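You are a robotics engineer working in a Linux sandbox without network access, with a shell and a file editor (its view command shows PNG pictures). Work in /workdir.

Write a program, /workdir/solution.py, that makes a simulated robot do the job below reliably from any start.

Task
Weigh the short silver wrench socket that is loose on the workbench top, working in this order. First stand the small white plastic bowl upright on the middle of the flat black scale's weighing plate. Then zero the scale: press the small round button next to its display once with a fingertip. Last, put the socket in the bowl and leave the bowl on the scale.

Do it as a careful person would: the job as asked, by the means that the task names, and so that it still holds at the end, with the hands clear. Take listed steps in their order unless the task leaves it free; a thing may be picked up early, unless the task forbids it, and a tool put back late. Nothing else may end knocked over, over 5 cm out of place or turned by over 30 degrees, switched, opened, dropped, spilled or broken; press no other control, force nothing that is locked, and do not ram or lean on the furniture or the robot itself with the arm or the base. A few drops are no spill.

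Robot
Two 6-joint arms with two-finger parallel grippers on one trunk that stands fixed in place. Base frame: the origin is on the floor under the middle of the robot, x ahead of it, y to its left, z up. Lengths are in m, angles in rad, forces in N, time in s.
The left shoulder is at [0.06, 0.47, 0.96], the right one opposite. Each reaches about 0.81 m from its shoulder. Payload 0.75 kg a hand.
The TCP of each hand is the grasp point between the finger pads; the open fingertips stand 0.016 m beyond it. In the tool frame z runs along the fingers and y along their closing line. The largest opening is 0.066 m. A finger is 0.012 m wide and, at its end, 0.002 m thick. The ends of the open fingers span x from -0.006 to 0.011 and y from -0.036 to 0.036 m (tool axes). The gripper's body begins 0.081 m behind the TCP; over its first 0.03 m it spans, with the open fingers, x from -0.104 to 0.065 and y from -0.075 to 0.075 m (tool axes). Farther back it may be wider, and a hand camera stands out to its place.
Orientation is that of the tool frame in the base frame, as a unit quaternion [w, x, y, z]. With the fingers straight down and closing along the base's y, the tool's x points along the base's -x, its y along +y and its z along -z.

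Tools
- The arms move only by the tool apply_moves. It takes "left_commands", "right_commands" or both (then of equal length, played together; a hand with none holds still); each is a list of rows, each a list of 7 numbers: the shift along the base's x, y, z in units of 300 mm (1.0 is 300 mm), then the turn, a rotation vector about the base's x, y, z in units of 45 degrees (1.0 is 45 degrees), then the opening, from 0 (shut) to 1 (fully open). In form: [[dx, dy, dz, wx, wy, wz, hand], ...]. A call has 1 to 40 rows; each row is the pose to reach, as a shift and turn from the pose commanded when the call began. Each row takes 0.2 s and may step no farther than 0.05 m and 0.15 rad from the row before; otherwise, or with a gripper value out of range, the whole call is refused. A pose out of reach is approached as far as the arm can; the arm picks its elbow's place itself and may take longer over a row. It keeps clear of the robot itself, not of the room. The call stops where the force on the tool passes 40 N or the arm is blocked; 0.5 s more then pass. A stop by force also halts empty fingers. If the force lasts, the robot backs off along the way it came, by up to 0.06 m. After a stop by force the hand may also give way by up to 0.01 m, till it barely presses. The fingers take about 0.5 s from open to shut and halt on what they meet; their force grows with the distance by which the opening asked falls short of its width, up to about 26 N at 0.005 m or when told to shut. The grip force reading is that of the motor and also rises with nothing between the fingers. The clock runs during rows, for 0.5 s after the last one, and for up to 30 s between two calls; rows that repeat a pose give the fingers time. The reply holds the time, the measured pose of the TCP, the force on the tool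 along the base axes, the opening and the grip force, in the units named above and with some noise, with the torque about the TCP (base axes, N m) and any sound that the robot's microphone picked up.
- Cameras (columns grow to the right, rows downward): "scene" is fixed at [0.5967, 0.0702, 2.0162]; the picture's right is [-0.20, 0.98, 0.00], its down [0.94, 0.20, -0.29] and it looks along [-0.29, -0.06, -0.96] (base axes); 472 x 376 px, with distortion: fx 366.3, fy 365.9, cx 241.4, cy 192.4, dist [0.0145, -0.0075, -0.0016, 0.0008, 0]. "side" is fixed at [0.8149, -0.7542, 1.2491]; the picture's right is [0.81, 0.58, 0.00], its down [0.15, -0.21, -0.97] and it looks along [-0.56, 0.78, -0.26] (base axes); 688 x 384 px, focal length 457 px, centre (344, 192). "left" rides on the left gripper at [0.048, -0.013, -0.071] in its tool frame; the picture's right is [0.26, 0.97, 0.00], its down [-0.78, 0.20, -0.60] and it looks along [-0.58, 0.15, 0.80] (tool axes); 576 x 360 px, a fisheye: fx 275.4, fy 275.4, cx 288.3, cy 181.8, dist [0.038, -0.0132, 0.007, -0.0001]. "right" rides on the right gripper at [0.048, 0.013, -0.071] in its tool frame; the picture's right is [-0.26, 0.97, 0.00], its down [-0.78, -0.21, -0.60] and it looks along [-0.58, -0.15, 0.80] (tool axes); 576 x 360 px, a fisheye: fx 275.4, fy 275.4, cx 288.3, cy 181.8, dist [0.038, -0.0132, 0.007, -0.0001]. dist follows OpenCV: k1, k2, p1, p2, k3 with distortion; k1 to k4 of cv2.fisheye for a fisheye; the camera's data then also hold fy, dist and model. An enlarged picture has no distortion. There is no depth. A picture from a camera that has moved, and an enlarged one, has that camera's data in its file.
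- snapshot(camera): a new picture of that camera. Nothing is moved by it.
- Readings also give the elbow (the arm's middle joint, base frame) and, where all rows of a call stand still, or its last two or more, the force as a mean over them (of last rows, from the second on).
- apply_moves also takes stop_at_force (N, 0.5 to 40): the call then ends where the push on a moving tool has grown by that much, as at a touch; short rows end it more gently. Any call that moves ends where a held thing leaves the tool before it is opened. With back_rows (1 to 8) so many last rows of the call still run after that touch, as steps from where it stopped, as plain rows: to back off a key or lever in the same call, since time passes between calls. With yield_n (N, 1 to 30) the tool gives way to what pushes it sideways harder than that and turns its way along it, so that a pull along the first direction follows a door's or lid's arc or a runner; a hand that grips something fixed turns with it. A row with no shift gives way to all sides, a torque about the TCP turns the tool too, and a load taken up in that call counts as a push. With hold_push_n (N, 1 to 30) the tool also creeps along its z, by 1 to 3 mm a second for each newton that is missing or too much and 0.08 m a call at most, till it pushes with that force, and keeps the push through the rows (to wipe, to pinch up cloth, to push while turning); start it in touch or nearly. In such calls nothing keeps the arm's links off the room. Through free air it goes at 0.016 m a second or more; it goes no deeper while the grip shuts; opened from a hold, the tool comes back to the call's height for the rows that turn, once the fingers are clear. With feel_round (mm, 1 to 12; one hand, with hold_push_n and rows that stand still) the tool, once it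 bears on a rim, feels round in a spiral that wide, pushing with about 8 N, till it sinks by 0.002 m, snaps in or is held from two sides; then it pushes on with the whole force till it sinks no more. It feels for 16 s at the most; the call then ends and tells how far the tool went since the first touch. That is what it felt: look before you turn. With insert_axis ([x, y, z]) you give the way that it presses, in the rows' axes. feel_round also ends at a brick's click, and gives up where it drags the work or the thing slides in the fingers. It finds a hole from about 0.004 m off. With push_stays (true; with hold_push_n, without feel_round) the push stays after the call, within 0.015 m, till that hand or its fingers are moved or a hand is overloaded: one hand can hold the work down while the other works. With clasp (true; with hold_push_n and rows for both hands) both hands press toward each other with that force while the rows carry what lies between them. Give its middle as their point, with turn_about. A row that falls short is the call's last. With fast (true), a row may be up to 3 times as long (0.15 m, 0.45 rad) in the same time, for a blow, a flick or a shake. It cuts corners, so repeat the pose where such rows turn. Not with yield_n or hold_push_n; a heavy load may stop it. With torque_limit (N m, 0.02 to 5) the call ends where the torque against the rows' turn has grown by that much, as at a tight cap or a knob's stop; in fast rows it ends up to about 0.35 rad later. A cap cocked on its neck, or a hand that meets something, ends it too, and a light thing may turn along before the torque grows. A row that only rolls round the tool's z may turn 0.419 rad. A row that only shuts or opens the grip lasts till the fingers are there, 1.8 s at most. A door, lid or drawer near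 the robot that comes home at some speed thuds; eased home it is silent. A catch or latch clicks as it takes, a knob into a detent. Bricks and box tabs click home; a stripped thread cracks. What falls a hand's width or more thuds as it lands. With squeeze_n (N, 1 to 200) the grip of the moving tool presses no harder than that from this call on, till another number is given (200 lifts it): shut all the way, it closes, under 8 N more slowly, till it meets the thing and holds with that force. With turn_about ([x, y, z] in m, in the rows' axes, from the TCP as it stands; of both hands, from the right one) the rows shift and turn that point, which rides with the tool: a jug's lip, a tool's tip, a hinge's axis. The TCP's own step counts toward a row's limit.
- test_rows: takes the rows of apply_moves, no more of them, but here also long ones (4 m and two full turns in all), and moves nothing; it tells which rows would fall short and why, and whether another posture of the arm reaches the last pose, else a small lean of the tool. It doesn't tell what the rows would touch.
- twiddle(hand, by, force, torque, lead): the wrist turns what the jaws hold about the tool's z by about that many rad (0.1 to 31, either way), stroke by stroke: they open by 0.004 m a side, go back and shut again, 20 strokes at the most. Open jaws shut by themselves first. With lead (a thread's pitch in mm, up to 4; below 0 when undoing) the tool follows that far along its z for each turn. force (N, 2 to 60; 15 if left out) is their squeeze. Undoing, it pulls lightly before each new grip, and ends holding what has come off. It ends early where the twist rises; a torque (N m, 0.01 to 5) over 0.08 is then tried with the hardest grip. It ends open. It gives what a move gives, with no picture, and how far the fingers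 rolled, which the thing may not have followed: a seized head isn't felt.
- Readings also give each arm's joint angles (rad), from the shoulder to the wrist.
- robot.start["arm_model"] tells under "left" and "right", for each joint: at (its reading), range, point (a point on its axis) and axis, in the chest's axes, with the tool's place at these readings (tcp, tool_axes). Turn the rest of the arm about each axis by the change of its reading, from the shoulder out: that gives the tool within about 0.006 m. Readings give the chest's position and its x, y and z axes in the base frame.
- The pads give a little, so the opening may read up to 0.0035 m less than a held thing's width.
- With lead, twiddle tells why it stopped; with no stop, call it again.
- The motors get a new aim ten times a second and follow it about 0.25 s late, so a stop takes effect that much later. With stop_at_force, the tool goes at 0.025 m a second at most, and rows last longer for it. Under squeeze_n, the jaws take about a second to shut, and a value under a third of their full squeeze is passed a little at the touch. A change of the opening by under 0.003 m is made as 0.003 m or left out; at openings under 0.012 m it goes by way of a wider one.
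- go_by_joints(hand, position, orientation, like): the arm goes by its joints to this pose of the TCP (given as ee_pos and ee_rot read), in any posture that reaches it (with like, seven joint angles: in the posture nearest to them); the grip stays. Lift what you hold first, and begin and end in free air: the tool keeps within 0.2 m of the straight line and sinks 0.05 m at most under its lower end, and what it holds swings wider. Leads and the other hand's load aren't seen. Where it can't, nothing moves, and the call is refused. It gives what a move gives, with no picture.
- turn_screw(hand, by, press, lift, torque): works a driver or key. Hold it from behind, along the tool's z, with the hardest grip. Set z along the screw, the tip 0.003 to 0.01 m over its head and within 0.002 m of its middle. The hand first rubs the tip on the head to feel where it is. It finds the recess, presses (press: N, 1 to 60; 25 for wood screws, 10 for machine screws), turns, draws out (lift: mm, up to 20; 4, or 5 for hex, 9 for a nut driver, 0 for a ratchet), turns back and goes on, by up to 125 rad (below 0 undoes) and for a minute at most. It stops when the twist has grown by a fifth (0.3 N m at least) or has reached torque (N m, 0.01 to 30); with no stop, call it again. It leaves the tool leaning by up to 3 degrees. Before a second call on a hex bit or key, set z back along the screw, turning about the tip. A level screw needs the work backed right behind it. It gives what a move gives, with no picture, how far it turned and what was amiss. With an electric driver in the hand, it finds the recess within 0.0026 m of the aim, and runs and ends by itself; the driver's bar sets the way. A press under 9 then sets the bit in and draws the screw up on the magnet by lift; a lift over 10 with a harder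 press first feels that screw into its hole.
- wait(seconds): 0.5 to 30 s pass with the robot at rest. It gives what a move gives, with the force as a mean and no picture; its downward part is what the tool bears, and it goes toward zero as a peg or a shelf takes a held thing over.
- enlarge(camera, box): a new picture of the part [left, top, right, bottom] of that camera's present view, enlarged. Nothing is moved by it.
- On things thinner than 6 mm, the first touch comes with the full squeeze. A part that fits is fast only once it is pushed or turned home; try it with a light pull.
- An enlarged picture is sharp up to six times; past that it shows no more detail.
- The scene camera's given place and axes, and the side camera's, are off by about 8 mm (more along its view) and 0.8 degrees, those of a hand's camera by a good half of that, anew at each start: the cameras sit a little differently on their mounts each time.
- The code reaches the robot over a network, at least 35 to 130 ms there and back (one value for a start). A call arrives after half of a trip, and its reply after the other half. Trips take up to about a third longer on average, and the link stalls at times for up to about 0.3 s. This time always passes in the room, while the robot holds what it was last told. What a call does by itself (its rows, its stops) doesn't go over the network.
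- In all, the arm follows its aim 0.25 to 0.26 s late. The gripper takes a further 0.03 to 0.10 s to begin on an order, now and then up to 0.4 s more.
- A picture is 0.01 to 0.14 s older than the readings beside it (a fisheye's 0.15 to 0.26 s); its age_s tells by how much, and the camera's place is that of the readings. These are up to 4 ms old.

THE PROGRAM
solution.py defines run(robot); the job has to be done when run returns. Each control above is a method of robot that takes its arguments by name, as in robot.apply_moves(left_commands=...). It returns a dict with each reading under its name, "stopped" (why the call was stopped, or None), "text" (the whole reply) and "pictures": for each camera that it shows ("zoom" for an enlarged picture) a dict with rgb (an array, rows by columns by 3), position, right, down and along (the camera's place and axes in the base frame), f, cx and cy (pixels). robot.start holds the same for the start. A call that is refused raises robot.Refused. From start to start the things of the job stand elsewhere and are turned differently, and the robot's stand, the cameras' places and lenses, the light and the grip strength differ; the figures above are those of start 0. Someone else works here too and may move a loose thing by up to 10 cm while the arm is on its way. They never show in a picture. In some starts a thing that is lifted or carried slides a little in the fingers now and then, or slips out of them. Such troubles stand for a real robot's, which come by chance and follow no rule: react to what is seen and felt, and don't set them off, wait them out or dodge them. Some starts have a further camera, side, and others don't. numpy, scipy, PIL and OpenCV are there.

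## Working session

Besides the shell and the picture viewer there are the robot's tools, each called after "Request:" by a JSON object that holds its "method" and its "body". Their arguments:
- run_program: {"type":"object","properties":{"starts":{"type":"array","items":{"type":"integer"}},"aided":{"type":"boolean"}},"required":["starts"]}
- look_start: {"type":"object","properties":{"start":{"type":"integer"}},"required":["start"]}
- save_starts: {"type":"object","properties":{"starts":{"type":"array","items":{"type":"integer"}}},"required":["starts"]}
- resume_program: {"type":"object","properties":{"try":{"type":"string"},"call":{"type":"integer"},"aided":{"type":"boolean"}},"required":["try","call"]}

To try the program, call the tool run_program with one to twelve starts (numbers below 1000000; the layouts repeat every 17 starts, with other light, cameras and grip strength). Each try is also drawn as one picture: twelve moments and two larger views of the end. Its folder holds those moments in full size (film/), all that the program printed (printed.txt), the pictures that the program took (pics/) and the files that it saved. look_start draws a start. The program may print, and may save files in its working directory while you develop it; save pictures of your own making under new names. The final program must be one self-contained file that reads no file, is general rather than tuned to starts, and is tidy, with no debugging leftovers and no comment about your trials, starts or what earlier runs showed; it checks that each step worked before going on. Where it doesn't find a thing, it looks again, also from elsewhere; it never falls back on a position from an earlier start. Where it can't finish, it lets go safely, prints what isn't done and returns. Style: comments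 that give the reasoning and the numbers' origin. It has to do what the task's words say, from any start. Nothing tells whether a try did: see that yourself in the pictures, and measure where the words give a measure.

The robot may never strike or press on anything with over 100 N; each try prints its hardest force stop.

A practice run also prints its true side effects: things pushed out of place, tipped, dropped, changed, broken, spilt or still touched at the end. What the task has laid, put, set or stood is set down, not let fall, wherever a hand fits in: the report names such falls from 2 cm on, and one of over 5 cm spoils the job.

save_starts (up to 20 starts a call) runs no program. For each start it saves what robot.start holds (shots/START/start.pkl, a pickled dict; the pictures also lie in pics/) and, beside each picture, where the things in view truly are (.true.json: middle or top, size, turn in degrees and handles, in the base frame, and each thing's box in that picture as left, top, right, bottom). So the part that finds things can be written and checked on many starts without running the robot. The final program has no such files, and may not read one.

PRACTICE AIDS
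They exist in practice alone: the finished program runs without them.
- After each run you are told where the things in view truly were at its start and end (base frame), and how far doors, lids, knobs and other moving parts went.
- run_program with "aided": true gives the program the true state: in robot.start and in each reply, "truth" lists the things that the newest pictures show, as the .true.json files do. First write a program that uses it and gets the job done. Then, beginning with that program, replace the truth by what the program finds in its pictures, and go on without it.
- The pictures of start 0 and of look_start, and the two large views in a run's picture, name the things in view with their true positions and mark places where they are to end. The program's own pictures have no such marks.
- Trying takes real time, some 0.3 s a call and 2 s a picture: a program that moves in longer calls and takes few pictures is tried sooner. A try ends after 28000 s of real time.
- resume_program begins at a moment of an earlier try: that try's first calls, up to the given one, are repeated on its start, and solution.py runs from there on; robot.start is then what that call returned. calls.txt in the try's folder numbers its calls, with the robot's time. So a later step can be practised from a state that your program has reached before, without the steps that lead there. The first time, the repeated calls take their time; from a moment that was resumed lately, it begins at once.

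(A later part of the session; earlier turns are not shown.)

```bash
cd /workdir/dev; cat p3_vision.py p4_things.py
```

```text
# ----------------------------------------------------------------------------- seeing


class View:
    """A picture with its camera, and the parts of it that something is known to hide."""

    def __init__(self, picture, camera=None):
        self.rgb = picture["rgb"].astype(np.float32)
        self.camera = camera or self.given(picture)
        self.focal = np.array([picture["f"], picture.get("fy", picture["f"])], float)
        self.middle = np.array([picture["cx"], picture["cy"]], float) - 0.5     # from a pixel's middle
        self.model, self.dist = picture.get("model"), picture.get("dist")
        self.covers = []

    @staticmethod
    def given(picture):
        u, _, vt = np.linalg.svd(np.column_stack([picture[k] for k in ("right", "down", "along")]))
        return Pose(picture["position"], u @ vt)

    def project(self, points):
        v = self.camera.local(points)
        k = self.dist
        if self.model == "fisheye":
            r = np.hypot(v[..., 0], v[..., 1]) + 1e-12
            t = np.minimum(np.arctan2(r, v[..., 2]), 1.5)
            t2 = t * t
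            xy = v[..., :2] * (t * (1 + t2 * (k[0] + t2 * (k[1] + t2 * (k[2] + t2 * k[3])))) / r)[..., None]
        else:
            xy = v[..., :2] / np.maximum(v[..., 2:], 1e-4)
            if k is not None:
                x, y = np.clip(xy[..., 0], -1.3, 1.3), np.clip(xy[..., 1], -1.3, 1.3)
                r2 = x * x + y * y
                g = 1 + r2 * (k[0] + r2 * (k[1] + r2 * k[4]))
                xy = np.stack([x * g + 2 * k[2] * x * y + k[3] * (r2 + 2 * x * x),
                               y * g + k[2] * (r2 + 2 * y * y) + 2 * k[3] * x * y], -1)
        return xy * self.focal + self.middle

    def pixels_per_metre(self, point):
        return self.focal[0] / np.linalg.norm(point - self.camera.p)

    def at_height(self, points, z):
        """Points slid along their lines of sight to that height."""
        eye = self.camera.p
        return eye + (points - eye) * (z - eye[2]) / (points[..., 2:] - eye[2])

    def directions(self, points):
        """Stereographic, so that a finger right beside the lens has a finite outline."""
        v = unit(self.camera.local(points))
        return 2 * v[..., :2] / np.maximum(1 + v[..., 2:], 0.3)

    def cover(self, points, margin=0.01):
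        """Marks the outline of these points, and `margin` rad round it, as hidden."""
        sides = ConvexHull(self.directions(points)).equations
        self.covers.append(sides - [0, 0, margin])

    def sees(self, points):
        uv = self.project(points)
        height, width = self.rgb.shape[:2]
        seen = np.all((uv > 2) & (uv < [width - 3, height - 3]), axis=-1)
        if self.model == "fisheye":   # its corners are black
            seen &= np.linalg.norm(uv - self.middle, axis=-1) < 0.53 * width
        if self.covers:
            s = self.directions(points)
            for sides in self.covers:
                near = seen.copy()
                for side in sides:
                    near &= s @ side[:2] + side[2] < 0
                seen &= ~near
        return seen

    def sample(self, uv, blur=0.0):
        rgb = cv2.GaussianBlur(self.rgb, (0, 0), blur) if blur > 0.4 else self.rgb
        uv = uv.astype(np.float32)
        return cv2.remap(rgb, uv[..., 0], uv[..., 1], cv2.INTER_LINEAR,
                         borderMode=cv2.BORDER_REPLICATE)

    def plane(self, frame, half, cell):
        """The picture laid on the xy plane of a frame (rows along x): colours, seen, points."""
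        a, b = (cell * np.arange(-round(h / cell), round(h / cell) + 1) for h in half)
        points = frame.at(np.stack(np.broadcast_arrays(a[:, None], b[None, :], 0.0), -1))
        blur = 0.45 * cell * self.pixels_per_metre(frame.p)
        return self.sample(self.project(points), blur), self.sees(points), points


class Edges:
    """Points of a thing's outlines in its own frame. The tangents run anticlockwise as seen;
    `colour` weighs the change of red, green and blue going outward (all zero: any change)."""

    def __init__(self, *parts):
        self.points = np.vstack([p[0] for p in parts])
        self.tangents = unit(np.vstack([p[1] for p in parts]))
        self.colour = np.vstack([np.broadcast_to(p[2], p[0].shape) for p in parts]).astype(float)
        self.any = ~self.colour.any(axis=1)


def circle(radius, z, count):
    a = 2 * np.pi * (np.arange(count) + 0.5) / count
    c, s = np.cos(a), np.sin(a)
    return np.column_stack([radius * c, radius * s, z + 0 * a]), np.column_stack([-s, c, 0 * a])


def strokes(corners, spacing, closed=True):
    """Points along straight sides, keeping off the corners."""
    corners = np.asarray(corners, float)
    points, tangents = [], []
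    for a, b in list(zip(corners, np.roll(corners, -1, axis=0)))[:None if closed else -1]:
        count = max(1, round(np.linalg.norm(b - a) / spacing))
        points.append(a + np.outer((np.arange(count) + 1) / (count + 1), b - a))
        tangents.append(np.tile(b - a, (count, 1)))
    return np.vstack(points), np.vstack(tangents)


def spins(first, last, step):
    """Turns about the vertical, given in degrees, as rotation vectors."""
    return np.outer(degrees(first, last, step), UP)


UNTURNED = np.zeros((1, 3))


def summits(score, apart, count):
    """The rows and columns of the highest local maxima."""
    peaks = np.argwhere(score == ndimage.maximum_filter(score, apart))
    return peaks[np.argsort(-score[tuple(peaks.T)])[:count]]


def search(view, model, pose, half, cell, normal=None, turns=UNTURNED, sizes=(1.0,), count=5):
    """Slides a model's outlines over a plane through `pose` and returns the best poses.
    The plane faces the camera unless `normal` is given; `sizes` try other distances."""
    eye = view.camera.p
    frame = Pose(pose.p, align(UP, eye - pose.p if normal is None else normal))

    def on_plane(points):
        p, e = frame.local(points), frame.local(eye)
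        return (e + (p - e) * (e[2] / (e[2] - p[:, 2]))[:, None])[:, :2]

    tries = []
    for turn in turns:
        turned = Pose(pose.p, pose.R @ rot(turn))
        edges = model(turned.local(eye))
        at = on_plane(turned.at(edges.points))
        along = unit(on_plane(turned.at(edges.points + 1e-4 * edges.tangents)) - at)
        tries += [(turned, size, edges, np.rint(at * size / cell).astype(int),
                   along[:, ::-1] * [1, -1]) for size in sizes]
    pad = max(np.abs(t[3]).max() for t in tries) + 1
    rgb, seen, points = view.plane(frame, [h + pad * cell for h in half], cell)
    log = cv2.GaussianBlur(np.log(rgb + 15), (0, 0), 0.8)
    slope = np.stack(np.gradient(log, axis=(0, 1)), 2)
    rows, columns = seen.shape[0] - 2 * pad, seen.shape[1] - 2 * pad
    maps = {}

    def agreement(colour, sector):
        """How well each cell looks like such an edge; hidden cells count as undecided."""
        key = (tuple(colour), sector)
        if key not in maps:
            n = np.array([np.cos(sector * np.pi / 12), np.sin(sector * np.pi / 12)], np.float32)
            if colour.any():
                g = slope @ colour.astype(np.float32)
                across, size = np.maximum(g @ n, 0), np.linalg.norm(g, axis=2)
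            else:
                across = np.linalg.norm(np.einsum("ijkc,k->ijc", slope, n), axis=2) / 1.5
                size = np.linalg.norm(slope, axis=(2, 3)) / 1.5
            maps[key] = np.where(seen, (across / (size + 1e-6)) ** 4 * size / (size + 0.04), 0.25)
        return maps[key]

    found = []
    for turned, size, edges, at, outward in tries:
        score = np.zeros((rows, columns), np.float32)
        sectors = np.rint(np.arctan2(outward[:, 1], outward[:, 0]) * 12 / np.pi).astype(int) % 24
        for (i, j), colour, sector in zip(at + pad, edges.colour, sectors):
            score += agreement(colour, sector)[i:i + rows, j:j + columns]
        for i, j in summits(score, 5, count):
            p = points[i + pad, j + pad]
            found.append((score[i, j] / len(at), p, Pose(eye + (p - eye) / size, turned.R)))
    best = []
    for score, p, candidate in sorted(found, key=lambda f: -f[0]):
        if all(np.linalg.norm(p - other) > 2.5 * cell for other, _ in best):
            best.append((p, candidate))
    return [candidate for _, candidate in best[:count]]


class Fit:
    """A model's pose drawn onto the edges of a picture.
    seen: the share of its outlines in view; match: the share of those that lie on an edge."""

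    def __init__(self, view, model, pose, reach, tolerance, spread=(0.02, 0.05), expected=None):
        """reach, tolerance: how far off an edge may be at first and at last (m).
        spread: how far place and axes are thought to lie from `expected` (m, rad)."""
        self.pose, self.seen, self.match = pose, 0.0, 0.0
        expected = expected or pose
        prior = 1 / np.concatenate([np.broadcast_to(s, 3) for s in spread])
        for span in np.r_[np.geomspace(reach, 2.5 * tolerance, 5), 2.5 * tolerance]:
            edges = model(self.pose.local(view.camera.p))
            density = view.pixels_per_metre(self.pose.p)
            found = self.measure(view, edges, max(span * density, 2.5))
            if found is None:
                return
            keep, target, outward, strength = found
            points = edges.points[keep]
            slack = max(span / 2.5 * density, 0.8)
            for _ in range(3):
                world = self.pose.at(points)
                uv = view.project(world)
                miss = np.sum((target - uv) * outward, axis=1)
                by_place = np.column_stack([np.sum((view.project(world + 1e-5 * e) - uv) * outward, 1)
                                            for e in np.eye(3)]) / 1e-5
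                jacobian = np.hstack([by_place, np.cross(world - self.pose.p, by_place)])
                weight = np.sqrt(strength) / (1 + (miss / slack) ** 2) / slack
                off = np.r_[expected.p - self.pose.p, rot_vector(expected.R @ self.pose.R.T)]
                system = np.vstack([jacobian * weight[:, None], np.diag(prior)])
                step = np.linalg.lstsq(system, np.r_[miss * weight, off * prior], rcond=None)[0]
                self.pose = Pose(self.pose.p + step[:3], rot(step[3:]) @ self.pose.R)
        miss = np.sum((target - view.project(self.pose.at(points))) * outward, axis=1)
        hits = (np.abs(miss) < slack) & (strength > 0.35)
        self.seen, self.match = float(keep.mean()), float(hits.mean())

    def measure(self, view, edges, span):
        """For each point in view, the likeliest edge within `span` pixels across the outline."""
        world = self.pose.at(edges.points)
        keep = view.sees(world)
        if keep.sum() < 10:
            return None
        uv = view.project(world[keep])
        along = unit(view.project(self.pose.at(edges.points + 1e-4 * edges.tangents)[keep]) - uv)
        outward = along[:, ::-1] * [-1, 1]
        steps = np.arange(-np.ceil(span) - 3, np.ceil(span) + 3.1, 0.5)
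        lines = uv[:, None] + steps[None, :, None] * outward[:, None]
        profile = sum(view.sample(lines + k * along[:, None]) for k in (-1.2, 0, 1.2)) / 3
        slope = 2 * ndimage.gaussian_filter1d(profile, 1.6, axis=1, order=1)
        slope /= profile.mean(axis=1, keepdims=True) + 15
        answer = np.where(edges.any[keep, None], np.linalg.norm(slope, axis=2) / 1.5,
                          np.einsum("nsc,nc->ns", slope, edges.colour[keep]))
        inner = answer[:, 1:-1]
        peaks = (inner >= answer[:, :-2]) & (inner > answer[:, 2:]) & (np.abs(steps[1:-1]) <= span)
        liking = np.sqrt(np.maximum(inner, 0)) * np.exp(-0.5 * (steps[1:-1] / span) ** 2) * peaks
        k, n = liking.argmax(axis=1) + 1, np.arange(len(uv))
        before, at, after = answer[n, k - 1], answer[n, k], answer[n, k + 1]
        between = np.clip(0.5 * (after - before) / np.maximum(2 * at - before - after, 1e-9), -1, 1)
        at = np.where(liking.max(axis=1) > 0, at, 0)
        return (keep, uv + (steps[k] + 0.5 * between)[:, None] * outward, outward,
                at ** 2 / (at ** 2 + 0.03 ** 2))

    @property
    def score(self):
        return self.match * np.sqrt(self.seen)


# ----------------------------------------------------------------------------- the things
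# Sizes in metres, measured in enlarged pictures.

# The scale's frame: middle of its top, x from the display toward the weighing plate.
SCALE_HALF, SCALE_CORNER, SCALE_HEIGHT = np.array([0.11, 0.085]), 0.016, 0.018
DISPLAY, DISPLAY_HALF = np.array([-0.086, 0.0, 0.0005]), np.array([0.012, 0.030])
BUTTON = np.array([-0.086, -0.0545, 0.003])
PLATE = np.array([0.018, 0.0, 0.0])     # the middle of what the display's strip leaves free
# The bowl's and the socket's frames: middle of the top, z up.
RIM, FOOT, BOWL_HEIGHT, BOWL_FLOOR = 0.065, 0.043, 0.076, 0.004
WALL_LEAN = np.arctan2(RIM - FOOT, BOWL_HEIGHT)
SOCKET_RADIUS, SOCKET_HEIGHT, HEXAGON = 0.013, 0.028, 0.0099

ANY = (0, 0, 0)
DARKER = (-0.33, -0.34, -0.33)
LESS_BLUE = (0, 0, -1)      # wood, the red caddy and the black plate all have little blue
WARMER = (1, 0, -0.7)        # wood beside the plate, but not the gleam on the plate's bevel


def scale_outline():
    x, y = SCALE_HALF
    c, d = SCALE_CORNER, 0.293 * SCALE_CORNER
    sides = [strokes([a, b], 0.011, closed=False) for a, b in (
        ([x, c - y, 0], [x, y - c, 0]), ([x - c, y, 0], [c - x, y, 0]),
        ([-x, y - c, 0], [-x, c - y, 0]), ([c - x, -y, 0], [x - c, -y, 0]))]
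    signs = np.array([[1, 1, 0], [-1, 1, 0], [-1, -1, 0], [1, -1, 0]])
    sides.append((signs * [x - d, y - d, 0], np.cross(UP, signs)))
    outline = np.vstack([s[0] for s in sides]) - 0.002 * UP, np.vstack([s[1] for s in sides])
    display = strokes(DISPLAY + signs * [*DISPLAY_HALF, 0], 0.005)
    return Edges((*outline, WARMER), (*display, DARKER))


SCALE_EDGES = scale_outline()


def scale_model(eye):
    return SCALE_EDGES


def bowl_model(eye):
    """The rim and, where the camera sees the wall from outside, the wall's outline."""
    rim, along = circle(RIM, 0, 72)
    limit = (RIM + eye[2] * np.tan(WALL_LEAN)) / max(flat(eye), 1e-6)
    outside = unit(rim) @ unit([eye[0], eye[1], 0]) > limit
    parts = [(rim[~outside], along[~outside], LESS_BLUE)]
    if outside.sum() > 3:
        parts.append((rim[outside], along[outside], ANY))
        for sign in (-1, 1):
            side = rot_z(bearing(eye) + sign * np.arccos(np.clip(limit, -1, 1)))[:, 0]
            ends = [RIM * side, FOOT * side - BOWL_HEIGHT * UP]
            parts.append((*strokes(ends[::-sign], 0.009, closed=False), LESS_BLUE))
    return Edges(*parts)


def socket_model(eye):
    """The top face as a bright ring; its hexagon is near enough to a circle."""
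    return Edges((*circle(SOCKET_RADIUS, 0, 24), DARKER),
                 (*circle(0.91 * HEXAGON, 0, 18), np.negative(DARKER)))


def lying_model(eye):
    """The socket on its side, its axis along x. Chrome mirrors the bench, so only the band
    that mirrors the room shows: about 50 degrees to each side of the mid-way to the eye."""
    middle = 0.5 * np.arctan2(eye[1], eye[2] + SOCKET_RADIUS)

    def skin(x, a):
        return np.column_stack(np.broadcast_arrays(
            x, SOCKET_RADIUS * np.sin(middle + a), SOCKET_RADIUS * (np.cos(middle + a) - 1)))

    a, x = np.radians(np.linspace(-45, 45, 12)), 0.4 * SOCKET_HEIGHT * np.linspace(-1, 1, 7)
    ends = [(skin(end, a), skin(end, a + 0.01) - skin(end, a), ANY)
            for end in (-SOCKET_HEIGHT / 2, SOCKET_HEIGHT / 2)]
    sides = [(skin(x, side), np.tile([1, 0, 0], (len(x), 1)), ANY) for side in np.radians([-52, 52])]
    return Edges(*ends, *sides)


BOWL_POINTS = np.vstack([circle(RIM, 0, 24)[0], circle(FOOT, -BOWL_HEIGHT, 24)[0]])
SOCKET_POINTS = np.vstack([circle(SOCKET_RADIUS, z, 12)[0] for z in (0, -SOCKET_HEIGHT)])
LYING_POINTS = (SOCKET_POINTS + SOCKET_HEIGHT / 2 * UP) @ rot_y(np.pi / 2).T - SOCKET_RADIUS * UP
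SCALE_POINTS = np.vstack([SCALE_EDGES.points, SCALE_EDGES.points * [1, 1, 0] - SCALE_HEIGHT * UP])


class Thing(Pose):
    """A thing's pose, with the way it stands and how well that fitted the picture."""

    def __init__(self, p, R, kind, score=0.0):
        super().__init__(p, R)
        self.kind, self.score = kind, score


class Kind:
    """A thing to look for, standing in one way: its model, points of its body, how closely its
    outline is known (m), and what shares of that must be in view and must lie on edges."""

    def __init__(self, name, model, points, tolerance, seen, match, turns=UNTURNED):
        self.name, self.model, self.points, self.turns = name, model, points, turns
        self.tolerance, self.seen, self.match = tolerance, seen, match
        self.radius, self.height = np.hypot(*points[:, :2].T).max(), -points[:, 2].min()

    def locate(self, view, guess, half, tilt=0.02, depth=0.02, seen=None):
        """The best fit within `half` of a guess, whose tilt (rad) and height (m) may be off
        by about so much; None where nothing fits."""
        share = depth / np.linalg.norm(guess.p - view.camera.p)
        sizes = 1 + share * np.linspace(-1, 1, 2 * int(share / 0.04 + 0.5) + 1) if share > 0.02 else [1]
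        cell = max(1.5 * self.tolerance, 0.8 / view.pixels_per_metre(guess.p), half / 90)
        fits = [Fit(view, self.model, pose, 5 * self.tolerance, self.tolerance, (max(depth, 0.01), tilt))
                for pose in search(view, self.model, guess, (half, half), cell, UP, self.turns, sizes)]
        return surest(Thing(fit.pose.p, fit.pose.R, self, fit.score) for fit in fits
                      if fit.match >= self.match and fit.seen >= (seen or self.seen))


def surest(things):
    return max(filter(None, things), default=None, key=lambda thing: thing.score - thing.kind.match)


def locate(kinds, *where, **doubts):
    """Tries the ways that a thing may stand, the likeliest first."""
    return next(filter(None, (kind.locate(*where, **doubts) for kind in kinds)), None)


SCALE = Kind("scale", scale_model, SCALE_POINTS, 0.0012, 0.35, 0.75, spins(-3, 3, 3))
BOWL = Kind("bowl", bowl_model, BOWL_POINTS, 0.0015, 0.3, 0.75)
# With its foot caught on the scale's edge, a bowl leans by 12 to 23 degrees.
PROPPED = Kind("bowl", bowl_model, BOWL_POINTS, 0.0015, 0.3, 0.75, circle(0.3, 0, 8)[0])
# The ring mirrors the wooden ceiling, so on wood only a good half of its edges show.
SOCKET = Kind("socket", socket_model, SOCKET_POINTS, 0.0006, 0.6, 0.5)
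LYING = Kind("socket", lying_model, LYING_POINTS, 0.0007, 0.6, 0.65, spins(-90, 80, 10))
SCALES, BOWLS, SOCKETS = (SCALE,), (BOWL, PROPPED), (SOCKET, LYING)


def shows_zero(view, scale):
    """Whether the display reads "0 g"; None where it cannot be read."""
    rgb, seen, _ = view.plane(Pose(scale.at(DISPLAY), scale.R), DISPLAY_HALF - 0.0015, 0.0004)
    grey = rgb.mean(axis=2)
    ink = grey < 0.5 * (np.percentile(grey, 75) + np.percentile(grey, 2))
    columns, count = ndimage.label(ink.sum(axis=0) >= 4)
    if not seen.all() or not 0.05 < ink.mean() < 0.45 or count < 2:
        return None
    digits = ink[:, np.argmax(columns == 2):]      # the "g" comes first, seen from the right
    rows, columns = (np.flatnonzero(digits.sum(axis=k) >= 3) for k in (1, 0))
    if len(rows) == 0 or len(columns) == 0:
        return None
    digits = digits[rows[0]:rows[-1] + 1, columns[0]:columns[-1] + 1]
    height, width = digits.shape
    # A lone nought is narrower than high, with a hollow through most of its height.
    hollow = not digits[height // 4:height - height // 4, width // 2].any()
    return bool(0.5 * height < width < 0.9 * height and hollow)


# The hand in its tool frame. A finger's sections from its end back: z, least and most x,
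# and how far its inner and outer face stand out from the opening.
FINGER = np.array([[0.016, -0.0012, 0.0083, 0.0, 0.003], [-0.02, -0.0139, 0.0161, 0.0033, 0.0173],
                   [-0.033, -0.023, 0.021, 0.005, 0.025], [-0.043, -0.027, 0.030, 0.006, 0.028],
                   [-0.052, -0.029, 0.030, 0.007, 0.030], [-0.058, -0.021, 0.021, 0.007, 0.030],
                   [-0.074, -0.021, 0.021, 0.007, 0.030]])
TIP = np.array([0.0035, 0.0, 0.016])    # the middle of the shut fingers' end


def finger_corners(sections, width, sign):
    return np.array([[[x, sign * (width / 2 + y), z] for x in (least, most) for y in (inner, outer)]
                     for z, least, most, inner, outer in sections])


def finger_model(width):
    """The ends of the open fingers as the hand's camera sees them."""
    parts = []
    for sign in (-1, 1):
        corners = finger_corners(FINGER[:2], width, sign)
        for line in (corners[:, 3], corners[:, 0], corners[0, [0, 2]]):
            parts.append((*strokes(line, 0.0016, closed=False), ANY))
    edges = Edges(*parts)
    return lambda eye: edges


def hand_points(side, width):
    """Points 4 mm apart on those edges of a hand that can meet something first."""
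    camera = 0.015 if side == "right" else -0.015
    wires = [finger_corners(FINGER, width, sign)[:, k] for sign in (-1, 1) for k in (1, 3)]
    wires += [[[x, -0.078, z], [x, 0.078, z]] for x in (-0.019, 0, 0.019) for z in (-0.074, -0.102)]
    wires += [[[x, -0.03, -0.098], [x, 0.03, -0.098]] for x in (-0.036, 0.036)]
    wires += [[[0.02, y, -0.084], [0.046, y, -0.081], [0.057, y, -0.071], [0.068, y, -0.083]]
              for y in (camera - 0.008, camera + 0.008)]        # the hand's camera
    wires += [[[-0.037, y, -0.118], [-0.06, y, -0.12], [-0.105, y, -0.099], [-0.115, y, -0.122]]
              for y in (-0.028, 0, 0.028)]                      # the box on the back of the hand
    return np.vstack([np.vstack([wire, strokes(wire, 0.004, closed=False)[0]]) for wire in wires])
```

```bash
cd /workdir/dev; cat p5_room.py
```

```text
# ----------------------------------------------------------------------------- the room

# Where things are looked for: the part of a standing-height bench that the arms can reach.
REACHABLE, REACHABLE_HALF = np.array([0.55, 0.0, 0.9]), (0.3, 0.65)
CADDY_WALL, CADDY_HANDLE = 0.11, 0.19   # heights of the red tool caddy, the one tall neighbour
EMPTY = 0.0006                          # shut fingers read 0; on the bowl's wall, 1.5 to 5 mm
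MOVED = 0.008                           # two looks at a thing that stays agree within 3 mm
CLUTTER = 0.035                         # hammers, pliers and the socket are lower than this


class Room:
    """Where things are, as the scene camera has it. Its frame is the frame of the survey."""

    def __init__(self, robot):
        self.robot = robot
        self.hands = [Hand(robot, side, self) for side in ("left", "right")]
        self.whole = View(robot.start["pictures"]["scene"])
        self.scale = self.bowl = self.caddy = self.before = None
        self.bench = REACHABLE[2]

    def view(self, about=None, half=None):
        """A new picture from above: all of it, or enlarged to `half` metres round a point."""
        if about is None:
            view = self.whole = View(self.robot.snapshot(camera="scene")["pictures"]["scene"])
        else:
            limit = np.array(self.whole.rgb.shape[1::-1])
            size = min(2 * half * self.whole.pixels_per_metre(about), limit.min())
            corner = np.clip(self.whole.project(about) - size / 2, 0, limit - size)
            box = [int(v) for v in (*corner, *(corner + size))]
            view = View(self.robot.enlarge(camera="scene", box=box)["pictures"]["zoom"])
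        for hand in self.hands:
            hand.hide(view)
        return view

    def top(self, kind, point):
        """How high the top of such a thing is when it stands there."""
        raised = (kind is not SCALE and self.scale is not None
                  and np.all(np.abs(self.scale.local(point)[:2]) < SCALE_HALF))
        return self.bench + kind.height + SCALE_HEIGHT * raised

    def stood(self, thing, view):
        """Size tells distance to a few per cent only, so a thing is slid along the line of
        sight until it stands on what is under it. The bench is where the scale was first seen."""
        if self.scale is None:
            self.bench = thing.p[2] - SCALE_HEIGHT
        p = view.at_height(thing.p, self.top(thing.kind, thing.p))
        return Thing(p, rot_z(bearing(thing.R[:, 0])), thing.kind, thing.score)

    def cover_bowl(self, view, kind, margin=0.005):
        """Marks what the bowl hides in a picture in which something else is looked for."""
        if self.bowl is not None and kind not in BOWLS:
            view.cover(self.bowl.at(BOWL_POINTS), margin)
        return view

    def check(self, kinds, guess, half):
        """A close look for a thing round a guess."""
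        view = self.cover_bowl(self.view(guess.p, kinds[0].radius + half + 0.02), kinds[0])
        return locate(kinds, view, guess, half)

    def moved(self, thing):
        """Whether a thing has left its place; None where an arm hides too much of that."""
        kind = thing.kind
        view = self.cover_bowl(self.view(thing.p, kind.radius + 0.04), kind)
        seen = kind.locate(view, thing, 0.02, seen=0.2)
        if seen is not None:
            return flat(self.stood(seen, view).p - thing.p) > MOVED
        outline = thing.at(kind.model(thing.local(view.camera.p)).points)
        return view.sees(outline).mean() > 0.27 or None

    def likely(self, view, kind, middle, half):
        """The places of a stretch of the bench that look most like a thing."""
        turns, sizes = (spins(0, 350, 10), (0.94, 1.0, 1.06)) if kind is SCALE else (UNTURNED, (1.0,))
        return search(view, kind.model, Pose([*middle[:2], self.bench + kind.height]), half,
                      np.clip(kind.radius / 20, 0.002, 0.006), UP, turns, sizes, 4)

    def changes(self, view):
        """The places where the bench looks most unlike it did in the picture `before`."""
        frame = Pose([*REACHABLE[:2], self.bench + SOCKET_HEIGHT])
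        now, seen, points = view.plane(frame, REACHABLE_HALF, 0.004)
        then, was_seen, _ = self.before.plane(frame, REACHABLE_HALF, 0.004)
        change = np.log((now + 15) / (then + 15))
        change -= cv2.GaussianBlur(change, (0, 0), 5)       # the arms' shadows are broad
        change = cv2.GaussianBlur((change ** 2).sum(axis=2) * (seen & was_seen), (0, 0), 2.5)
        return [Pose(points[i, j]) for i, j in summits(change, 11, 4)]

    def find(self, kinds, guess):
        """Looks where the thing was, where something has changed, and all over the bench.
        A lying socket is a mere rectangle, so it counts only where something has changed."""
        distinct = [kind for kind in kinds if kind is not LYING]
        thing = guess and self.check(distinct, guess, 0.03)
        if thing is None:
            view = self.cover_bowl(self.view(), kinds[0])
            if LYING in kinds and self.before is not None:
                thing = surest(self.check(kinds, place, 0.02) for place in self.changes(view))
            for place in self.likely(view, kinds[0], REACHABLE, REACHABLE_HALF):
                thing = thing or self.check(distinct, place, 0.015)
        return thing and self.stood(thing, self.whole)

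    def bowl_filled(self):
        """The empty bowl's floor is blank; the socket's gleams and hole are anything but."""
        floor = Pose(self.bowl.at([0, 0, BOWL_FLOOR + SOCKET_RADIUS - BOWL_HEIGHT]))
        rgb, seen, points = self.view(self.bowl.p, 0.09).plane(floor, (0.04, 0.04), 0.001)
        through = self.whole.at_height(points, self.bowl.p[2]) - self.bowl.p
        seen &= np.linalg.norm(through, axis=2) < RIM - 0.007       # not behind the rim
        seen &= np.linalg.norm(points - floor.p, axis=2) < 0.036
        slope = np.hypot(*np.gradient(cv2.GaussianBlur(np.log(rgb.mean(axis=2) + 15), (0, 0), 0.7)))
        return np.sum(slope[seen] > 0.12) > 40

    def map_caddy(self):
        """The caddy's footprint is what looks red both at bench height and at its wall's top."""
        view, red, anywhere = self.view(), True, False
        for height in (0.0, CADDY_WALL):
            rgb, seen, points = view.plane(Pose([*REACHABLE[:2], self.bench + height]), (0.5, 0.8), 0.005)
            r, g, b = np.moveaxis(rgb, 2, 0)
            here = seen & (r > 1.8 * g + 15) & (g - b < 0.2 * (r - b))     # redder than any wood
            here = ndimage.binary_fill_holes(ndimage.binary_closing(here, iterations=3))
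            red, anywhere = red & (here | ~seen), anywhere | here
        parts, count = ndimage.label(ndimage.binary_opening(red & anywhere, iterations=4))
        if count:
            cells = points[parts == 1 + np.argmax(np.bincount(parts.ravel())[1:])][:, :2]
            self.caddy = ConvexHull(cells).equations

    def gap(self, points, clutter=0.0):
        """How far each point is from the bench, the scale, the caddy and the standing bowl.
        On the way (with `clutter`, a height) the bowl counts as solid and 2 cm broader."""
        height = points[..., 2] - self.bench
        gap = height - clutter
        if self.scale is not None:
            p = self.scale.local(points)
            gap = np.minimum(gap, np.maximum((np.abs(p[..., :2]) - SCALE_HALF).max(-1), p[..., 2]))
        if self.caddy is not None:
            outside = (points[..., :2] @ self.caddy[:, :2].T + self.caddy[:, 2]).max(-1)
            gap = np.minimum(gap, np.maximum(outside, height - CADDY_WALL))
            gap = np.minimum(gap, np.maximum(outside + 0.07, height - CADDY_HANDLE))
        if self.bowl is not None:
            p = self.bowl.local(points)
            solid = np.maximum(np.hypot(p[..., 0], p[..., 1]) - RIM - 0.02, p[..., 2])
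            gap = np.minimum(gap, solid if clutter else wall_gap(p))
        return gap


def wall_gap(points):
    """The distance of points in the bowl's frame from its wall, which is 3 mm thick."""
    p = np.stack([np.hypot(points[..., 0], points[..., 1]) - RIM + 0.0015, points[..., 2]], -1)
    wall = np.array([FOOT - RIM, -BOWL_HEIGHT])
    along = np.clip(p @ wall / (wall @ wall), 0, 1)
    return np.linalg.norm(p - along[..., None] * wall, axis=-1) - 0.0015


class Hand(Arm):
    """An arm with its camera, its shape and what it holds."""

    def __init__(self, robot, side, room):
        super().__init__(robot, side)
        self.room = room
        self.mount = None               # the camera in the tool frame
        self.load = np.empty((0, 3))    # points of the held thing in the tool frame
        self.origin = None              # where that was gripped

    def points(self, width=None):
        width = max(self.width, self.opening) if width is None else width
        return np.vstack([hand_points(self.side, width), self.load])

    def hide(self, view):
        """Marks what this arm hides from the scene camera."""
        tool, q = self.pose, self.inverse(self.read)
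        points = hand_points(self.side, self.width)
        for part in (points[:, 0] > -0.04, (points[:, 0] < -0.03) & (points[:, 2] < -0.08)):
            view.cover(tool.at(points[part]))
        base = self.shoulder + self.shift
        elbow = base + self.upper * (rot_z(q[0]) @ rot_y(-q[1]))[:, 0]
        links = [base, elbow, base + self.wrist(tool), tool.at([0, 0, -0.12])]
        ball = 0.04 * unit(list(itertools.product((-1, 1), repeat=3)))
        for a, b in zip(links, links[1:]):
            view.cover(np.vstack([a + ball, b + ball]))

    def picture(self):
        self.take(self.robot.wait(seconds=0.5))     # the picture lags the arm by a quarter second
        return self.robot.snapshot(camera=self.side)["pictures"][self.side]

    def calibrate(self, picture):
        """The camera sits up to a centimetre off its given place; the open fingers show where."""
        given = self.read.inverse() @ View.given(picture)
        view, model, tool = View(picture, given), finger_model(self.width), Pose([0, 0, 0])
        guesses = search(view, model, tool, (0.014, 0.014), 0.0007, sizes=np.linspace(0.86, 1.14, 8))
        fit = max((Fit(view, model, guess, 0.002, 0.0004, (0.005, 0.008), tool) for guess in guesses),
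                  key=lambda fit: fit.score)
        self.mount = fit.pose.inverse() @ given
        return fit.match > 0.85

    def view(self):
        picture = self.picture()
        view = View(picture, self.pose @ self.mount)
        for sign in (-1, 1):
            corners = self.pose.at(finger_corners(FINGER, self.width, sign))
            for section in zip(corners, corners[1:]):
                view.cover(np.vstack(section), 0.02)
        return view

    def adjust(self, seen, known):
        """Takes the difference between a thing as this hand saw it and as it is known to stand
        for the hand's own error, and returns the thing. The scale tells the hand's whole turn,
        the bowl its tilt; but 8 degrees are more than a hand is off by, so then the bowl leans."""
        tool, turn, R = self.pose.p, np.eye(3), known.R
        if seen.kind is SCALE:
            turn = known.R @ seen.R.T
        elif seen.kind in SOCKETS:
            R = rot_z(bearing(seen.R[:, 0]))
        elif angle(seen.R[:, 2], known.R[:, 2]) < np.radians(8):
            turn = align(seen.R[:, 2], known.R[:, 2])
        else:
            return seen
        self.skew = turn @ self.skew
        self.shift = self.shift + known.p - (tool + turn @ (seen.p - tool))
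        return Thing(known.p, R, seen.kind)

    def follow(self, path):
        super().follow(path)
        self.check_load()

    def check_load(self):
        if len(self.load) and self.width < EMPTY:
            raise Trouble(f"the {self.side} hand has lost what it held")

    def release(self, opening):
        self.load, self.origin = np.empty((0, 3)), None
        self.grip(min(opening, FULL_OPENING))

    def travel(self, goal, step=0.035):
        """To a pose by the joints' direct way, lifted only as far as it takes to keep 3 cm clear of
        everything, so that a load which slips has no long fall. Near the ends it keeps what
        clearance they have."""
        points, clutter = self.points(), 0.02 if len(self.load) else CLUTTER
        direct = [self.to_true(self.forward(q)) for q in np.linspace(self.aim, self.joints(goal), 25)]

        def gap(pose):
            return self.room.gap(pose.at(points), clutter).min()

        levels, ends = [], [(end.p, gap(end)) for end in (direct[0], goal)]
        for pose in direct:
            wanted = min(0.03, *(clear + 0.4 * flat(pose.p - p) for p, clear in ends))
            blocked = [lift for lift in np.arange(0, 0.25, 0.005)
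                       if gap(self.above(pose, lift)) < wanted - 0.003]
            levels.append(pose.p[2] + max(blocked, default=-0.005) + 0.005)
        gone = np.cumsum([0] + [a.distance(b) for a, b in zip(direct, direct[1:])])
        levels = np.max(levels - 1.2 * np.abs(gone[:, None] - gone), axis=1)    # no steeper than 50 degrees
        self.glide([*(self.above(pose, level - pose.p[2]) for pose, level in zip(direct, levels)), goal], step)

    def park(self, outward=0.0):
        """High up in front of its own shoulder, out of the scene camera's way."""
        heading = outward * np.sign(self.shoulder[1])
        goal = self.to_true(Pose(self.shoulder + rot_z(heading) @ [0.2, 0, 0.2], leaning(heading, 0)))
        if self.pose.distance(goal) > 0.03:
            self.travel(goal)
        if not self.anchored:
            self.anchor(goal)
```

```bash
cd /workdir/dev; cat p6_job.py
```

```text
# ----------------------------------------------------------------------------- the job

PINCH_DEPTH = 0.018     # of the fingertips under the rim: half of the pads' length
CENTRED = 0.010         # the plate leaves 27 mm round the bowl's foot; a third of that is the middle
HAND_ERROR = 0.02       # the scene camera and a hand seldom disagree by more about a place
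STEPS = ("standing the bowl on the scale", "zeroing the scale", "putting the socket in the bowl")


def pinch(around, along, sign):
    """A hand's pose in the bowl's frame when it pinches the wall at the bearing `around`,
    leaning by `along` in the rim's direction, with its camera to one side or the other."""
    out, forward, _ = rot_z(around).T
    up_wall = np.sin(WALL_LEAN) * out + np.cos(WALL_LEAN) * UP
    closing = sign * np.cross(forward, up_wall)
    fingers = np.sin(along) * forward - np.cos(along) * up_wall
    R = np.column_stack([np.cross(closing, fingers), closing, fingers])
    return Pose((RIM - 0.0015) * out - PINCH_DEPTH * up_wall - R @ TIP, R)


def backed(pose, by):
    return pose.shifted(-by * pose.R[:, 2])


def cheapest(options, what=None):
    """Of (cost, ...) options, the cheapest. With `what`, having none is a trouble."""
    best = min(options, key=lambda option: option[0], default=None)
    if best is None and what:
        raise Trouble(f"no hand can {what}")
    return best


class Job:
    def __init__(self, robot):
        self.room = Room(robot)
        self.hands = self.room.hands
        self.socket = None          # where it was last seen, once the third step has begun
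        self.doubted = []           # things that were thought to have been moved
        self.carries = self.presses_made = self.steps_done = 0
        self.read_zero = None       # the display as the hand saw it after its press

    # ---- looking

    def survey(self):
        for hand in self.hands:
            good = hand.calibrate(hand.robot.start["pictures"][hand.side])
            hand.opening = FULL_OPENING
            for outward in (0.0, -0.4, 0.4):    # other backgrounds for the dark fingers
                hand.park(outward)
                good = good or hand.calibrate(hand.picture())
                if good:
                    break
            hand.park()
        self.room.scale = self.find(SCALES, None)
        self.room.map_caddy()

    def find(self, kinds, guess):
        """From above; then with the arms swung out of the way; then with the hands' cameras."""
        thing = self.room.find(kinds, guess)
        if thing is None:
            for hand in self.hands:
                hand.park(0.6)
            thing = self.room.find(kinds, guess)
            for hand in self.hands:
                hand.park()
        for hand in self.hands:
            thing = thing or self.sweep(hand, kinds)
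        if thing is None:
            raise Trouble(f"the {kinds[0].name} is not to be seen")
        return thing

    def sweep(self, hand, kinds):
        """Leaning by 30 degrees, a hand's camera looks straight down at half a metre of bench."""
        room, thing = self.room, None
        for heading in -np.sign(hand.shoulder[1]) * degrees(5, 55, 25):
            spot = hand.shoulder + 0.5 * rot_z(heading)[:, 0]
            hand.travel(Pose([*spot[:2], room.bench + CADDY_HANDLE + 0.05], leaning(heading, 0.5)))
            view = room.cover_bowl(hand.view(), kinds[0], 0.04)
            thing = surest(locate(kinds, view, place, 0.015, tilt=0.06)
                           for place in room.likely(view, kinds[0], spot, (0.2, 0.2)))
            if thing is not None and thing.score > 0.75:    # nothing else vouches for it here
                thing = room.stood(thing, view)
                break
            thing = None
        hand.park()
        return thing

    def moved(self, known, suspect=False):
        """Whether someone has moved a thing; `suspect` decides where the scene camera cannot.
        A thing that was doubted before and then found at the same place again is trusted."""
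        moved = self.room.moved(known)
        if not (suspect if moved is None else moved) or any(
                old.kind is known.kind and flat(old.p - known.p) < MOVED / 2 for old in self.doubted):
            return False
        self.doubted.append(known)
        return True

    def confirm(self, known, suspect=False):
        if self.moved(known, suspect):
            raise Trouble(f"the {known.kind.name} has been moved")

    def sight(self, hand, kinds, known, half, wary=False):
        """Looks at a thing with the hand's camera and corrects the hand by it. At the end of a
        long way (`wary`) a thing that someone has moved must not be taken for the hand's error."""
        view = self.room.cover_bowl(hand.view(), kinds[0], 0.04)
        seen = locate(kinds, view, known, half, tilt=0.06, depth=0.4 * half)
        if seen is None:
            raise Trouble(f"the {kinds[0].name} is not where it was")
        if wary:
            self.confirm(known, flat(seen.p - known.p) > HAND_ERROR)
        return hand.adjust(seen, known), view

    def in_hand(self, hand, kind, held):
        """How the thing lies in the fingers now: it may have slid. They hide most of the bowl."""
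        view = hand.view()
        hand.check_load()
        seen = kind.locate(view, hand.pose @ held, 0.015, tilt=0.08, depth=0.008, seen=kind.seen / 2)
        if seen is not None:
            held = hand.pose.inverse() @ seen
        hand.load = held.at(kind.points)
        return held

    def lift(self, hand, thing, widths):
        """Shuts the fingers, raises the thing by 3 cm and returns its pose in the hand."""
        hand.grip(0.0)
        if not widths[0] < hand.width < widths[1]:
            raise Trouble(f"the fingers missed the {thing.kind.name}")
        held = hand.pose.inverse() @ thing
        hand.load, hand.origin = held.at(thing.kind.points), hand.pose
        hand.move(hand.above(hand.pose, 0.03), 0.008)
        return self.in_hand(hand, thing.kind, held)

    def set_down(self, hand, held, place, opening):
        """Sets a held thing upright on a place, aiming low by the hand's 2 mm of error."""
        R = hand.pose.R @ held.R
        leave = Pose(place - 0.002 * UP, align(R[:, 2], UP) @ R) @ held.inverse()
        hand.move(hand.above(leave, 0.015), 0.008)
        hand.move(leave, 0.004)
        hand.release(opening)

    # ---- first step: the bowl onto the plate

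    def bowl_stands(self):
        """A bowl that is filled, or that won't come nearer, is not lifted again for a trifle."""
        room = self.room
        room.bowl = self.find(BOWLS, room.bowl)         # first, as it may hide much of the scale
        room.scale = self.find(SCALES, room.scale)
        room.bowl = room.stood(room.bowl, room.whole)
        within = CENTRED if self.socket is None and self.carries < 3 else 1.5 * CENTRED
        return flat(room.bowl.p - room.scale.at(PLATE)) < within

    def on_plate(self, hand, bowl, grasp, bend=0.35):
        """How short of the plate's middle a hand must stay with this grasp, and the bowl's pose
        there, turned with the arm; or None. The other hand can then make up the rest. Up to 5 cm
        short, the bowl stands safely and keeps off the button."""
        p = self.room.scale.at(PLATE) + BOWL_HEIGHT * UP
        heading = bearing(p - hand.shoulder)
        R = rot_z(heading - bearing(bowl.p - hand.shoulder)) @ align(bowl.R[:, 2], UP) @ bowl.R
        for short in np.arange(0, 0.051, 0.005):
            stand = Thing(p - short * rot_z(heading)[:, 0], R, BOWL)
            if hand.reaches(stand @ grasp, bend):
                return short, stand
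        return None

    def pinches(self, hand, bowl, like=None):
        """Upright fingers hold best, the camera sees most from the high side, and a centimetre
        short of the middle counts as much as 20 degrees of lean."""
        points = hand_points(hand.side, 0.05)
        for way in itertools.product(degrees(0, 345, 15), degrees(-40, 40, 10), (-1, 1)):
            grasp = pinch(*way)
            take = bowl @ grasp
            end = (hand.reaches(take) and hand.reaches(backed(take, 0.08), 0.2)
                   and self.on_plate(hand, bowl, grasp))
            if end and end[0] < 0.036:
                leave = end[1] @ grasp
                if min(self.room.gap(pose.at(points)).min() for pose in (take, leave)) > 0.006:
                    yield (3 * abs(way[1]) - take.R[2, 0] + hand.strain(take) + hand.strain(leave)
                           + 100 * end[0] + (10 * take.distance(like) if like else 0)), hand, take

    def carry_bowl(self):
        room, bowl, what = self.room, self.room.bowl, "carry the bowl to the plate"
        _, hand, take = cheapest((way for hand in self.hands for way in self.pinches(hand, bowl)), what)
        hand.travel(backed(take, 0.08))
        bowl = room.bowl = self.sight(hand, BOWLS, bowl, 0.05, wary=True)[0]
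        _, hand, take = cheapest(self.pinches(hand, bowl, take), what)
        hand.opening = 0.055
        hand.move(backed(take, 0.04))
        self.sight(hand, BOWLS, bowl, 0.02)
        hand.move(take, 0.008)
        hand.settle(take, 0.004)
        room.bowl = self.read_zero = None
        held = self.lift(hand, Thing(bowl.p, bowl.R, BOWL), (EMPTY, 0.009))

        def stand():
            end = self.on_plate(hand, hand.pose @ held, held.inverse(), 0.2)
            if end is None:
                raise Trouble(f"the plate is out of the {hand.side} hand's reach")
            return end[1]

        for _ in range(3):
            hand.travel(hand.above(stand() @ held.inverse(), 0.03), 0.025)
            held = self.in_hand(hand, BOWL, held)
            if not self.moved(room.scale):
                break
            hand.travel(hand.above(hand.origin, 0.05), 0.025)       # out of the camera's way
            room.scale = room.find(SCALES, room.scale) or room.scale
        else:
            raise Trouble("the scale does not stay in its place")
        # The scale is placed by the scene camera; seen by it too, the bowl shares its error.
        hanging = hand.pose @ held
        seen = room.check([BOWL], hanging, 2 * HAND_ERROR)
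        if seen is not None:
            hand.shift = hand.shift + room.whole.at_height(seen.p, hanging.p[2]) - hanging.p
        bowl = stand()
        self.set_down(hand, held, bowl.p, 0.03)
        room.bowl, self.carries = bowl, self.carries + 1
        hand.move(backed(hand.pose, 0.06))
        hand.opening = FULL_OPENING
        hand.park()

    # ---- second step: the button

    def display_zero(self):
        return shows_zero(self.room.view(self.room.scale.at(DISPLAY), 0.05), self.room.scale)

    def zeroed(self):
        """The button is pressed again only where a camera reads a weight and none reads zero."""
        readings = [self.read_zero, self.display_zero()] if self.presses_made else [False]
        return True in readings or False not in readings

    def presses(self, hand):
        scale = self.room.scale
        button = scale.at(BUTTON)
        heading, points = bearing(button - hand.shoulder), hand_points(hand.side, 0.0)
        for lean, turn in itertools.product(degrees(5, 45, 5), degrees(-180, 165, 15)):
            # With no turn the camera looks along the display's edge and reads it.
            R = leaning(heading, lean, heading - bearing(scale.R[:, 0]) + turn)
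            press = Pose(button - R @ TIP, R)
            if (hand.reaches(hand.above(press, 0.03)) and hand.reaches(press)
                    and self.room.gap(press.at(points[points[:, 2] < -0.01])).min() > 0.012):
                yield 2 * lean + abs(turn) + hand.strain(press), hand, press

    def press_button(self):
        """The bowl is checked up to the last moment: the zero is worth nothing without it."""
        scale, bowl = self.room.scale, self.room.bowl
        if self.presses_made == 4:
            raise Trouble("the button does not zero the scale")
        _, hand, press = cheapest(itertools.chain(*map(self.presses, self.hands)), "reach the button")
        hand.opening = 0.0
        hand.travel(hand.above(press, 0.06))
        self.confirm(bowl)
        self.sight(hand, SCALES, scale, 0.05, wary=True)
        hand.move(press.shifted(0.025 * UP))
        _, view = self.sight(hand, SCALES, scale, 0.015)
        self.confirm(bowl)
        if not (self.presses_made and shows_zero(view, scale)):
            # The button travels 2 mm and the aim may be 3 mm off. The arm's give turns what is left
            # into 1 to 2 N a millimetre; at long reach the button's spring needs 7 mm of that.
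            depth = 0.015 if self.presses_made else 0.012
            self.presses_made += 1
            hand.move(press.shifted(-depth * UP), 0.004)
            hand.move(press.shifted(0.03 * UP), 0.008)
            _, view = self.sight(hand, SCALES, scale, 0.015)
        self.read_zero = shows_zero(view, scale)
        hand.move(hand.above(hand.pose, 0.04))
        hand.opening = FULL_OPENING
        hand.park()

    # ---- third step: the socket into the bowl

    def grasps(self, hand, socket, overlap):
        """The fingers close level and reach down the socket's sides by `overlap`."""
        heading, points = bearing(socket.p - hand.shoulder), hand_points(hand.side, 0.05)
        for lean, swing in itertools.product(degrees(5, 45, 5), degrees(-90, 90, 10)):
            R = leaning(heading + swing, lean)
            take = Pose(socket.p - (overlap - 0.002) * UP - R @ (TIP - [0, 0, 0.002]), R)
            # A lying socket is taken square: by its sides or by its ends.
            askew = abs(np.sin(2 * (heading + swing - bearing(socket.R[:, 0])))) * (socket.kind is LYING)
            if askew < 0.6 and hand.reaches(take):
                gap = self.room.gap(take.at(points))
                if gap.min() > 0.002 and gap[points[:, 2] < -0.01].min() > 0.008:
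                    yield 2 * abs(lean - 0.25) + abs(swing) + 4 * askew + hand.strain(take), take

    def drops(self, hand, load):
        """Ways to hold the socket in the bowl. The farther the bowl, the more the hand must
        lean to reach it, and the sooner it meets the rim: the rest of the way is a fall."""
        bowl = self.room.bowl
        heading, points = bearing(bowl.p - hand.shoulder), hand_points(hand.side, 0.032)
        floor = bowl.at([0, 0, BOWL_FLOOR - BOWL_HEIGHT])
        for lean, ahead in itertools.product(degrees(10, 46, 2), np.arange(0, 0.021, 0.005)):
            R = leaning(heading, lean)
            turned = load @ R.T
            foot = np.r_[turned.mean(axis=0)[:2], turned[:, 2].min()]
            for fall in np.arange(0, 0.043, 0.002):
                pose = Pose(floor + ahead * rot_z(heading)[:, 0] + fall * UP - foot, R)
                if not hand.reaches(pose, 0.22):
                    break
                gap = self.room.gap(pose.at(points)).min()
                if gap > 0.004:
                    tilt = np.ptp(turned[:, 2]) - SOCKET_HEIGHT
                    yield (fall + 0.5 * max(0.0, 0.01 - gap) + 0.05 * ahead + 0.1 * tilt
                           + 0.002 * hand.strain(pose)), pose
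                    if gap > 0.01:
                        break

    def ways(self, hand, socket):
        """A deep grip holds best, a shallow one reaches farthest into the bowl. A lying socket
        must be taken below its axis. The costs are in metres of fall."""
        for overlap in (0.019,) if socket.kind is LYING else (0.016, 0.012, 0.009):
            grasp = cheapest(self.grasps(hand, socket, overlap))
            if grasp is not None:
                drop = cheapest(self.drops(hand, grasp[1].local(socket.at(socket.kind.points))))
                yield (drop[0] if drop else 0.1) + 0.001 * grasp[0] - 0.4 * overlap, hand, overlap

    def relay(self, socket, cost, other):
        """A bare spot beside the scale from which the other hand, being nearer to the bowl,
        would set the socket down at least a centimetre lower; or None."""
        room = self.room
        if cost < 0.005:
            return None
        view, spots = room.view(), []
        for x, y, side in itertools.product(np.arange(-0.08, 0.07, 0.01), np.arange(0.125, 0.25, 0.01), (-1, 1)):
            p = room.scale.at([x, side * y, socket.kind.height - SCALE_HEIGHT])
            rgb, seen, _ = view.plane(Pose(p - socket.kind.height * UP), (0.018, 0.018), 0.002)
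            if seen.all():      # near to both arms, blank, and dark so that the socket shows
                spots.append((max(flat(p - hand.shoulder) for hand in self.hands) + 0.1 * flat(p - socket.p)
                              + 0.5 * np.log(rgb + 15).std(axis=(0, 1)).max() + 0.0005 * rgb.mean(), p))
        if not spots:
            return None
        spot = Thing(cheapest(spots)[1], socket.R, socket.kind)
        onward = cheapest(self.ways(other, spot))
        return spot if onward and onward[0] < cost - 0.01 else None

    def carry_socket(self):
        room, what = self.room, "reach the socket"
        socket = self.socket = self.find(SOCKETS, self.socket)
        room.before = room.before or room.view()
        cost, hand, overlap = cheapest((way for hand in self.hands for way in self.ways(hand, socket)), what)
        spot = self.relay(socket, cost, next(other for other in self.hands if other is not hand))
        overlap = max(overlap, 0.014) if spot else overlap
        _, take = cheapest(self.grasps(hand, socket, overlap), what)
        hand.travel(hand.above(backed(take, 0.04), 0.04))
        socket, _ = self.sight(hand, SOCKETS, socket, 0.04, wary=True)
        _, take = cheapest(self.grasps(hand, socket, 0.019 if socket.kind is LYING else overlap), what)
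        hand.move(hand.above(backed(take, 0.02), 0.015))
        self.sight(hand, [socket.kind], socket, 0.015)
        hand.opening = 0.05
        hand.move(take, 0.006)
        hand.settle(take, 0.0025)
        held = self.lift(hand, socket, (0.018, 0.036))

        if spot:
            turn = rot_z(bearing(spot.p - hand.shoulder) - bearing(socket.p - hand.shoulder))
            spot = self.socket = Thing(spot.p, turn @ socket.R, socket.kind)
            hand.travel(hand.above(spot @ held.inverse(), 0.03), 0.025)
            self.set_down(hand, self.in_hand(hand, socket.kind, held), spot.p, hand.width + 0.015)
        else:
            _, leave = cheapest(self.drops(hand, hand.load), "reach into the bowl")
            depth = room.bowl.p[2] - leave.at(hand.load)[:, 2].min()
            hand.travel(hand.above(leave, depth + 0.018), 0.03)
            self.sight(hand, BOWLS, room.bowl, 0.04, wary=True)
            self.in_hand(hand, socket.kind, held)
            _, leave = cheapest(self.drops(hand, hand.load), "reach into the bowl")
            hand.move(hand.above(leave, 0.018), 0.008)
            hand.move(leave, 0.004)
            hand.release(hand.width + 0.006)
        hand.move(hand.above(hand.pose, 0.09), 0.01)
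        hand.opening = FULL_OPENING
        hand.park()

    # ---- keeping order

    def next_step(self):
        """What a fresh look tells is to be done next; None when the job is done."""
        self.steps_done = 0
        if self.room.scale is None:
            return self.survey
        if not self.bowl_stands():
            return self.carry_bowl
        self.steps_done = 1
        if self.socket is None and not self.zeroed():
            return self.press_button
        self.steps_done = 2
        if self.socket is None or not self.room.bowl_filled() or self.display_zero():
            return self.carry_socket
        return None

    def retire(self):
        """Sets down what a hand still holds where it was taken, and clears the hands away."""
        for hand in self.hands:
            try:
                if hand.origin is not None and hand.width > EMPTY:
                    hand.move(hand.above(hand.pose, 0.02))
                    hand.travel(hand.above(hand.origin, 0.02))
                    hand.move(hand.origin, 0.005)
            except Trouble as trouble:
                print(f"While setting down: {trouble}.")
            if hand.origin is not None:
                hand.release(hand.width + 0.012)
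            if hand.pose.p[2] < self.room.bench + 0.13:
                hand.move(hand.above(hand.pose, 0.07))
            hand.opening = FULL_OPENING
            hand.park()


def run(robot):
    job, trouble = Job(robot), None
    for _ in range(24):     # five rounds if all goes well, and one or two for each mishap
        try:
            if trouble:
                job.retire()
                trouble = None
            step = job.next_step()
            if step is None:
                print("Done: the socket is in the bowl, on the scale that was zeroed with that bowl.")
                return
            step()
        except (Trouble, robot.Refused) as error:
            trouble = error
            print(f"Trouble: {trouble}.")
    with contextlib.suppress(Trouble, robot.Refused):
        job.retire()
    print(f"Not done: {', '.join(STEPS[job.steps_done:])}.")
```

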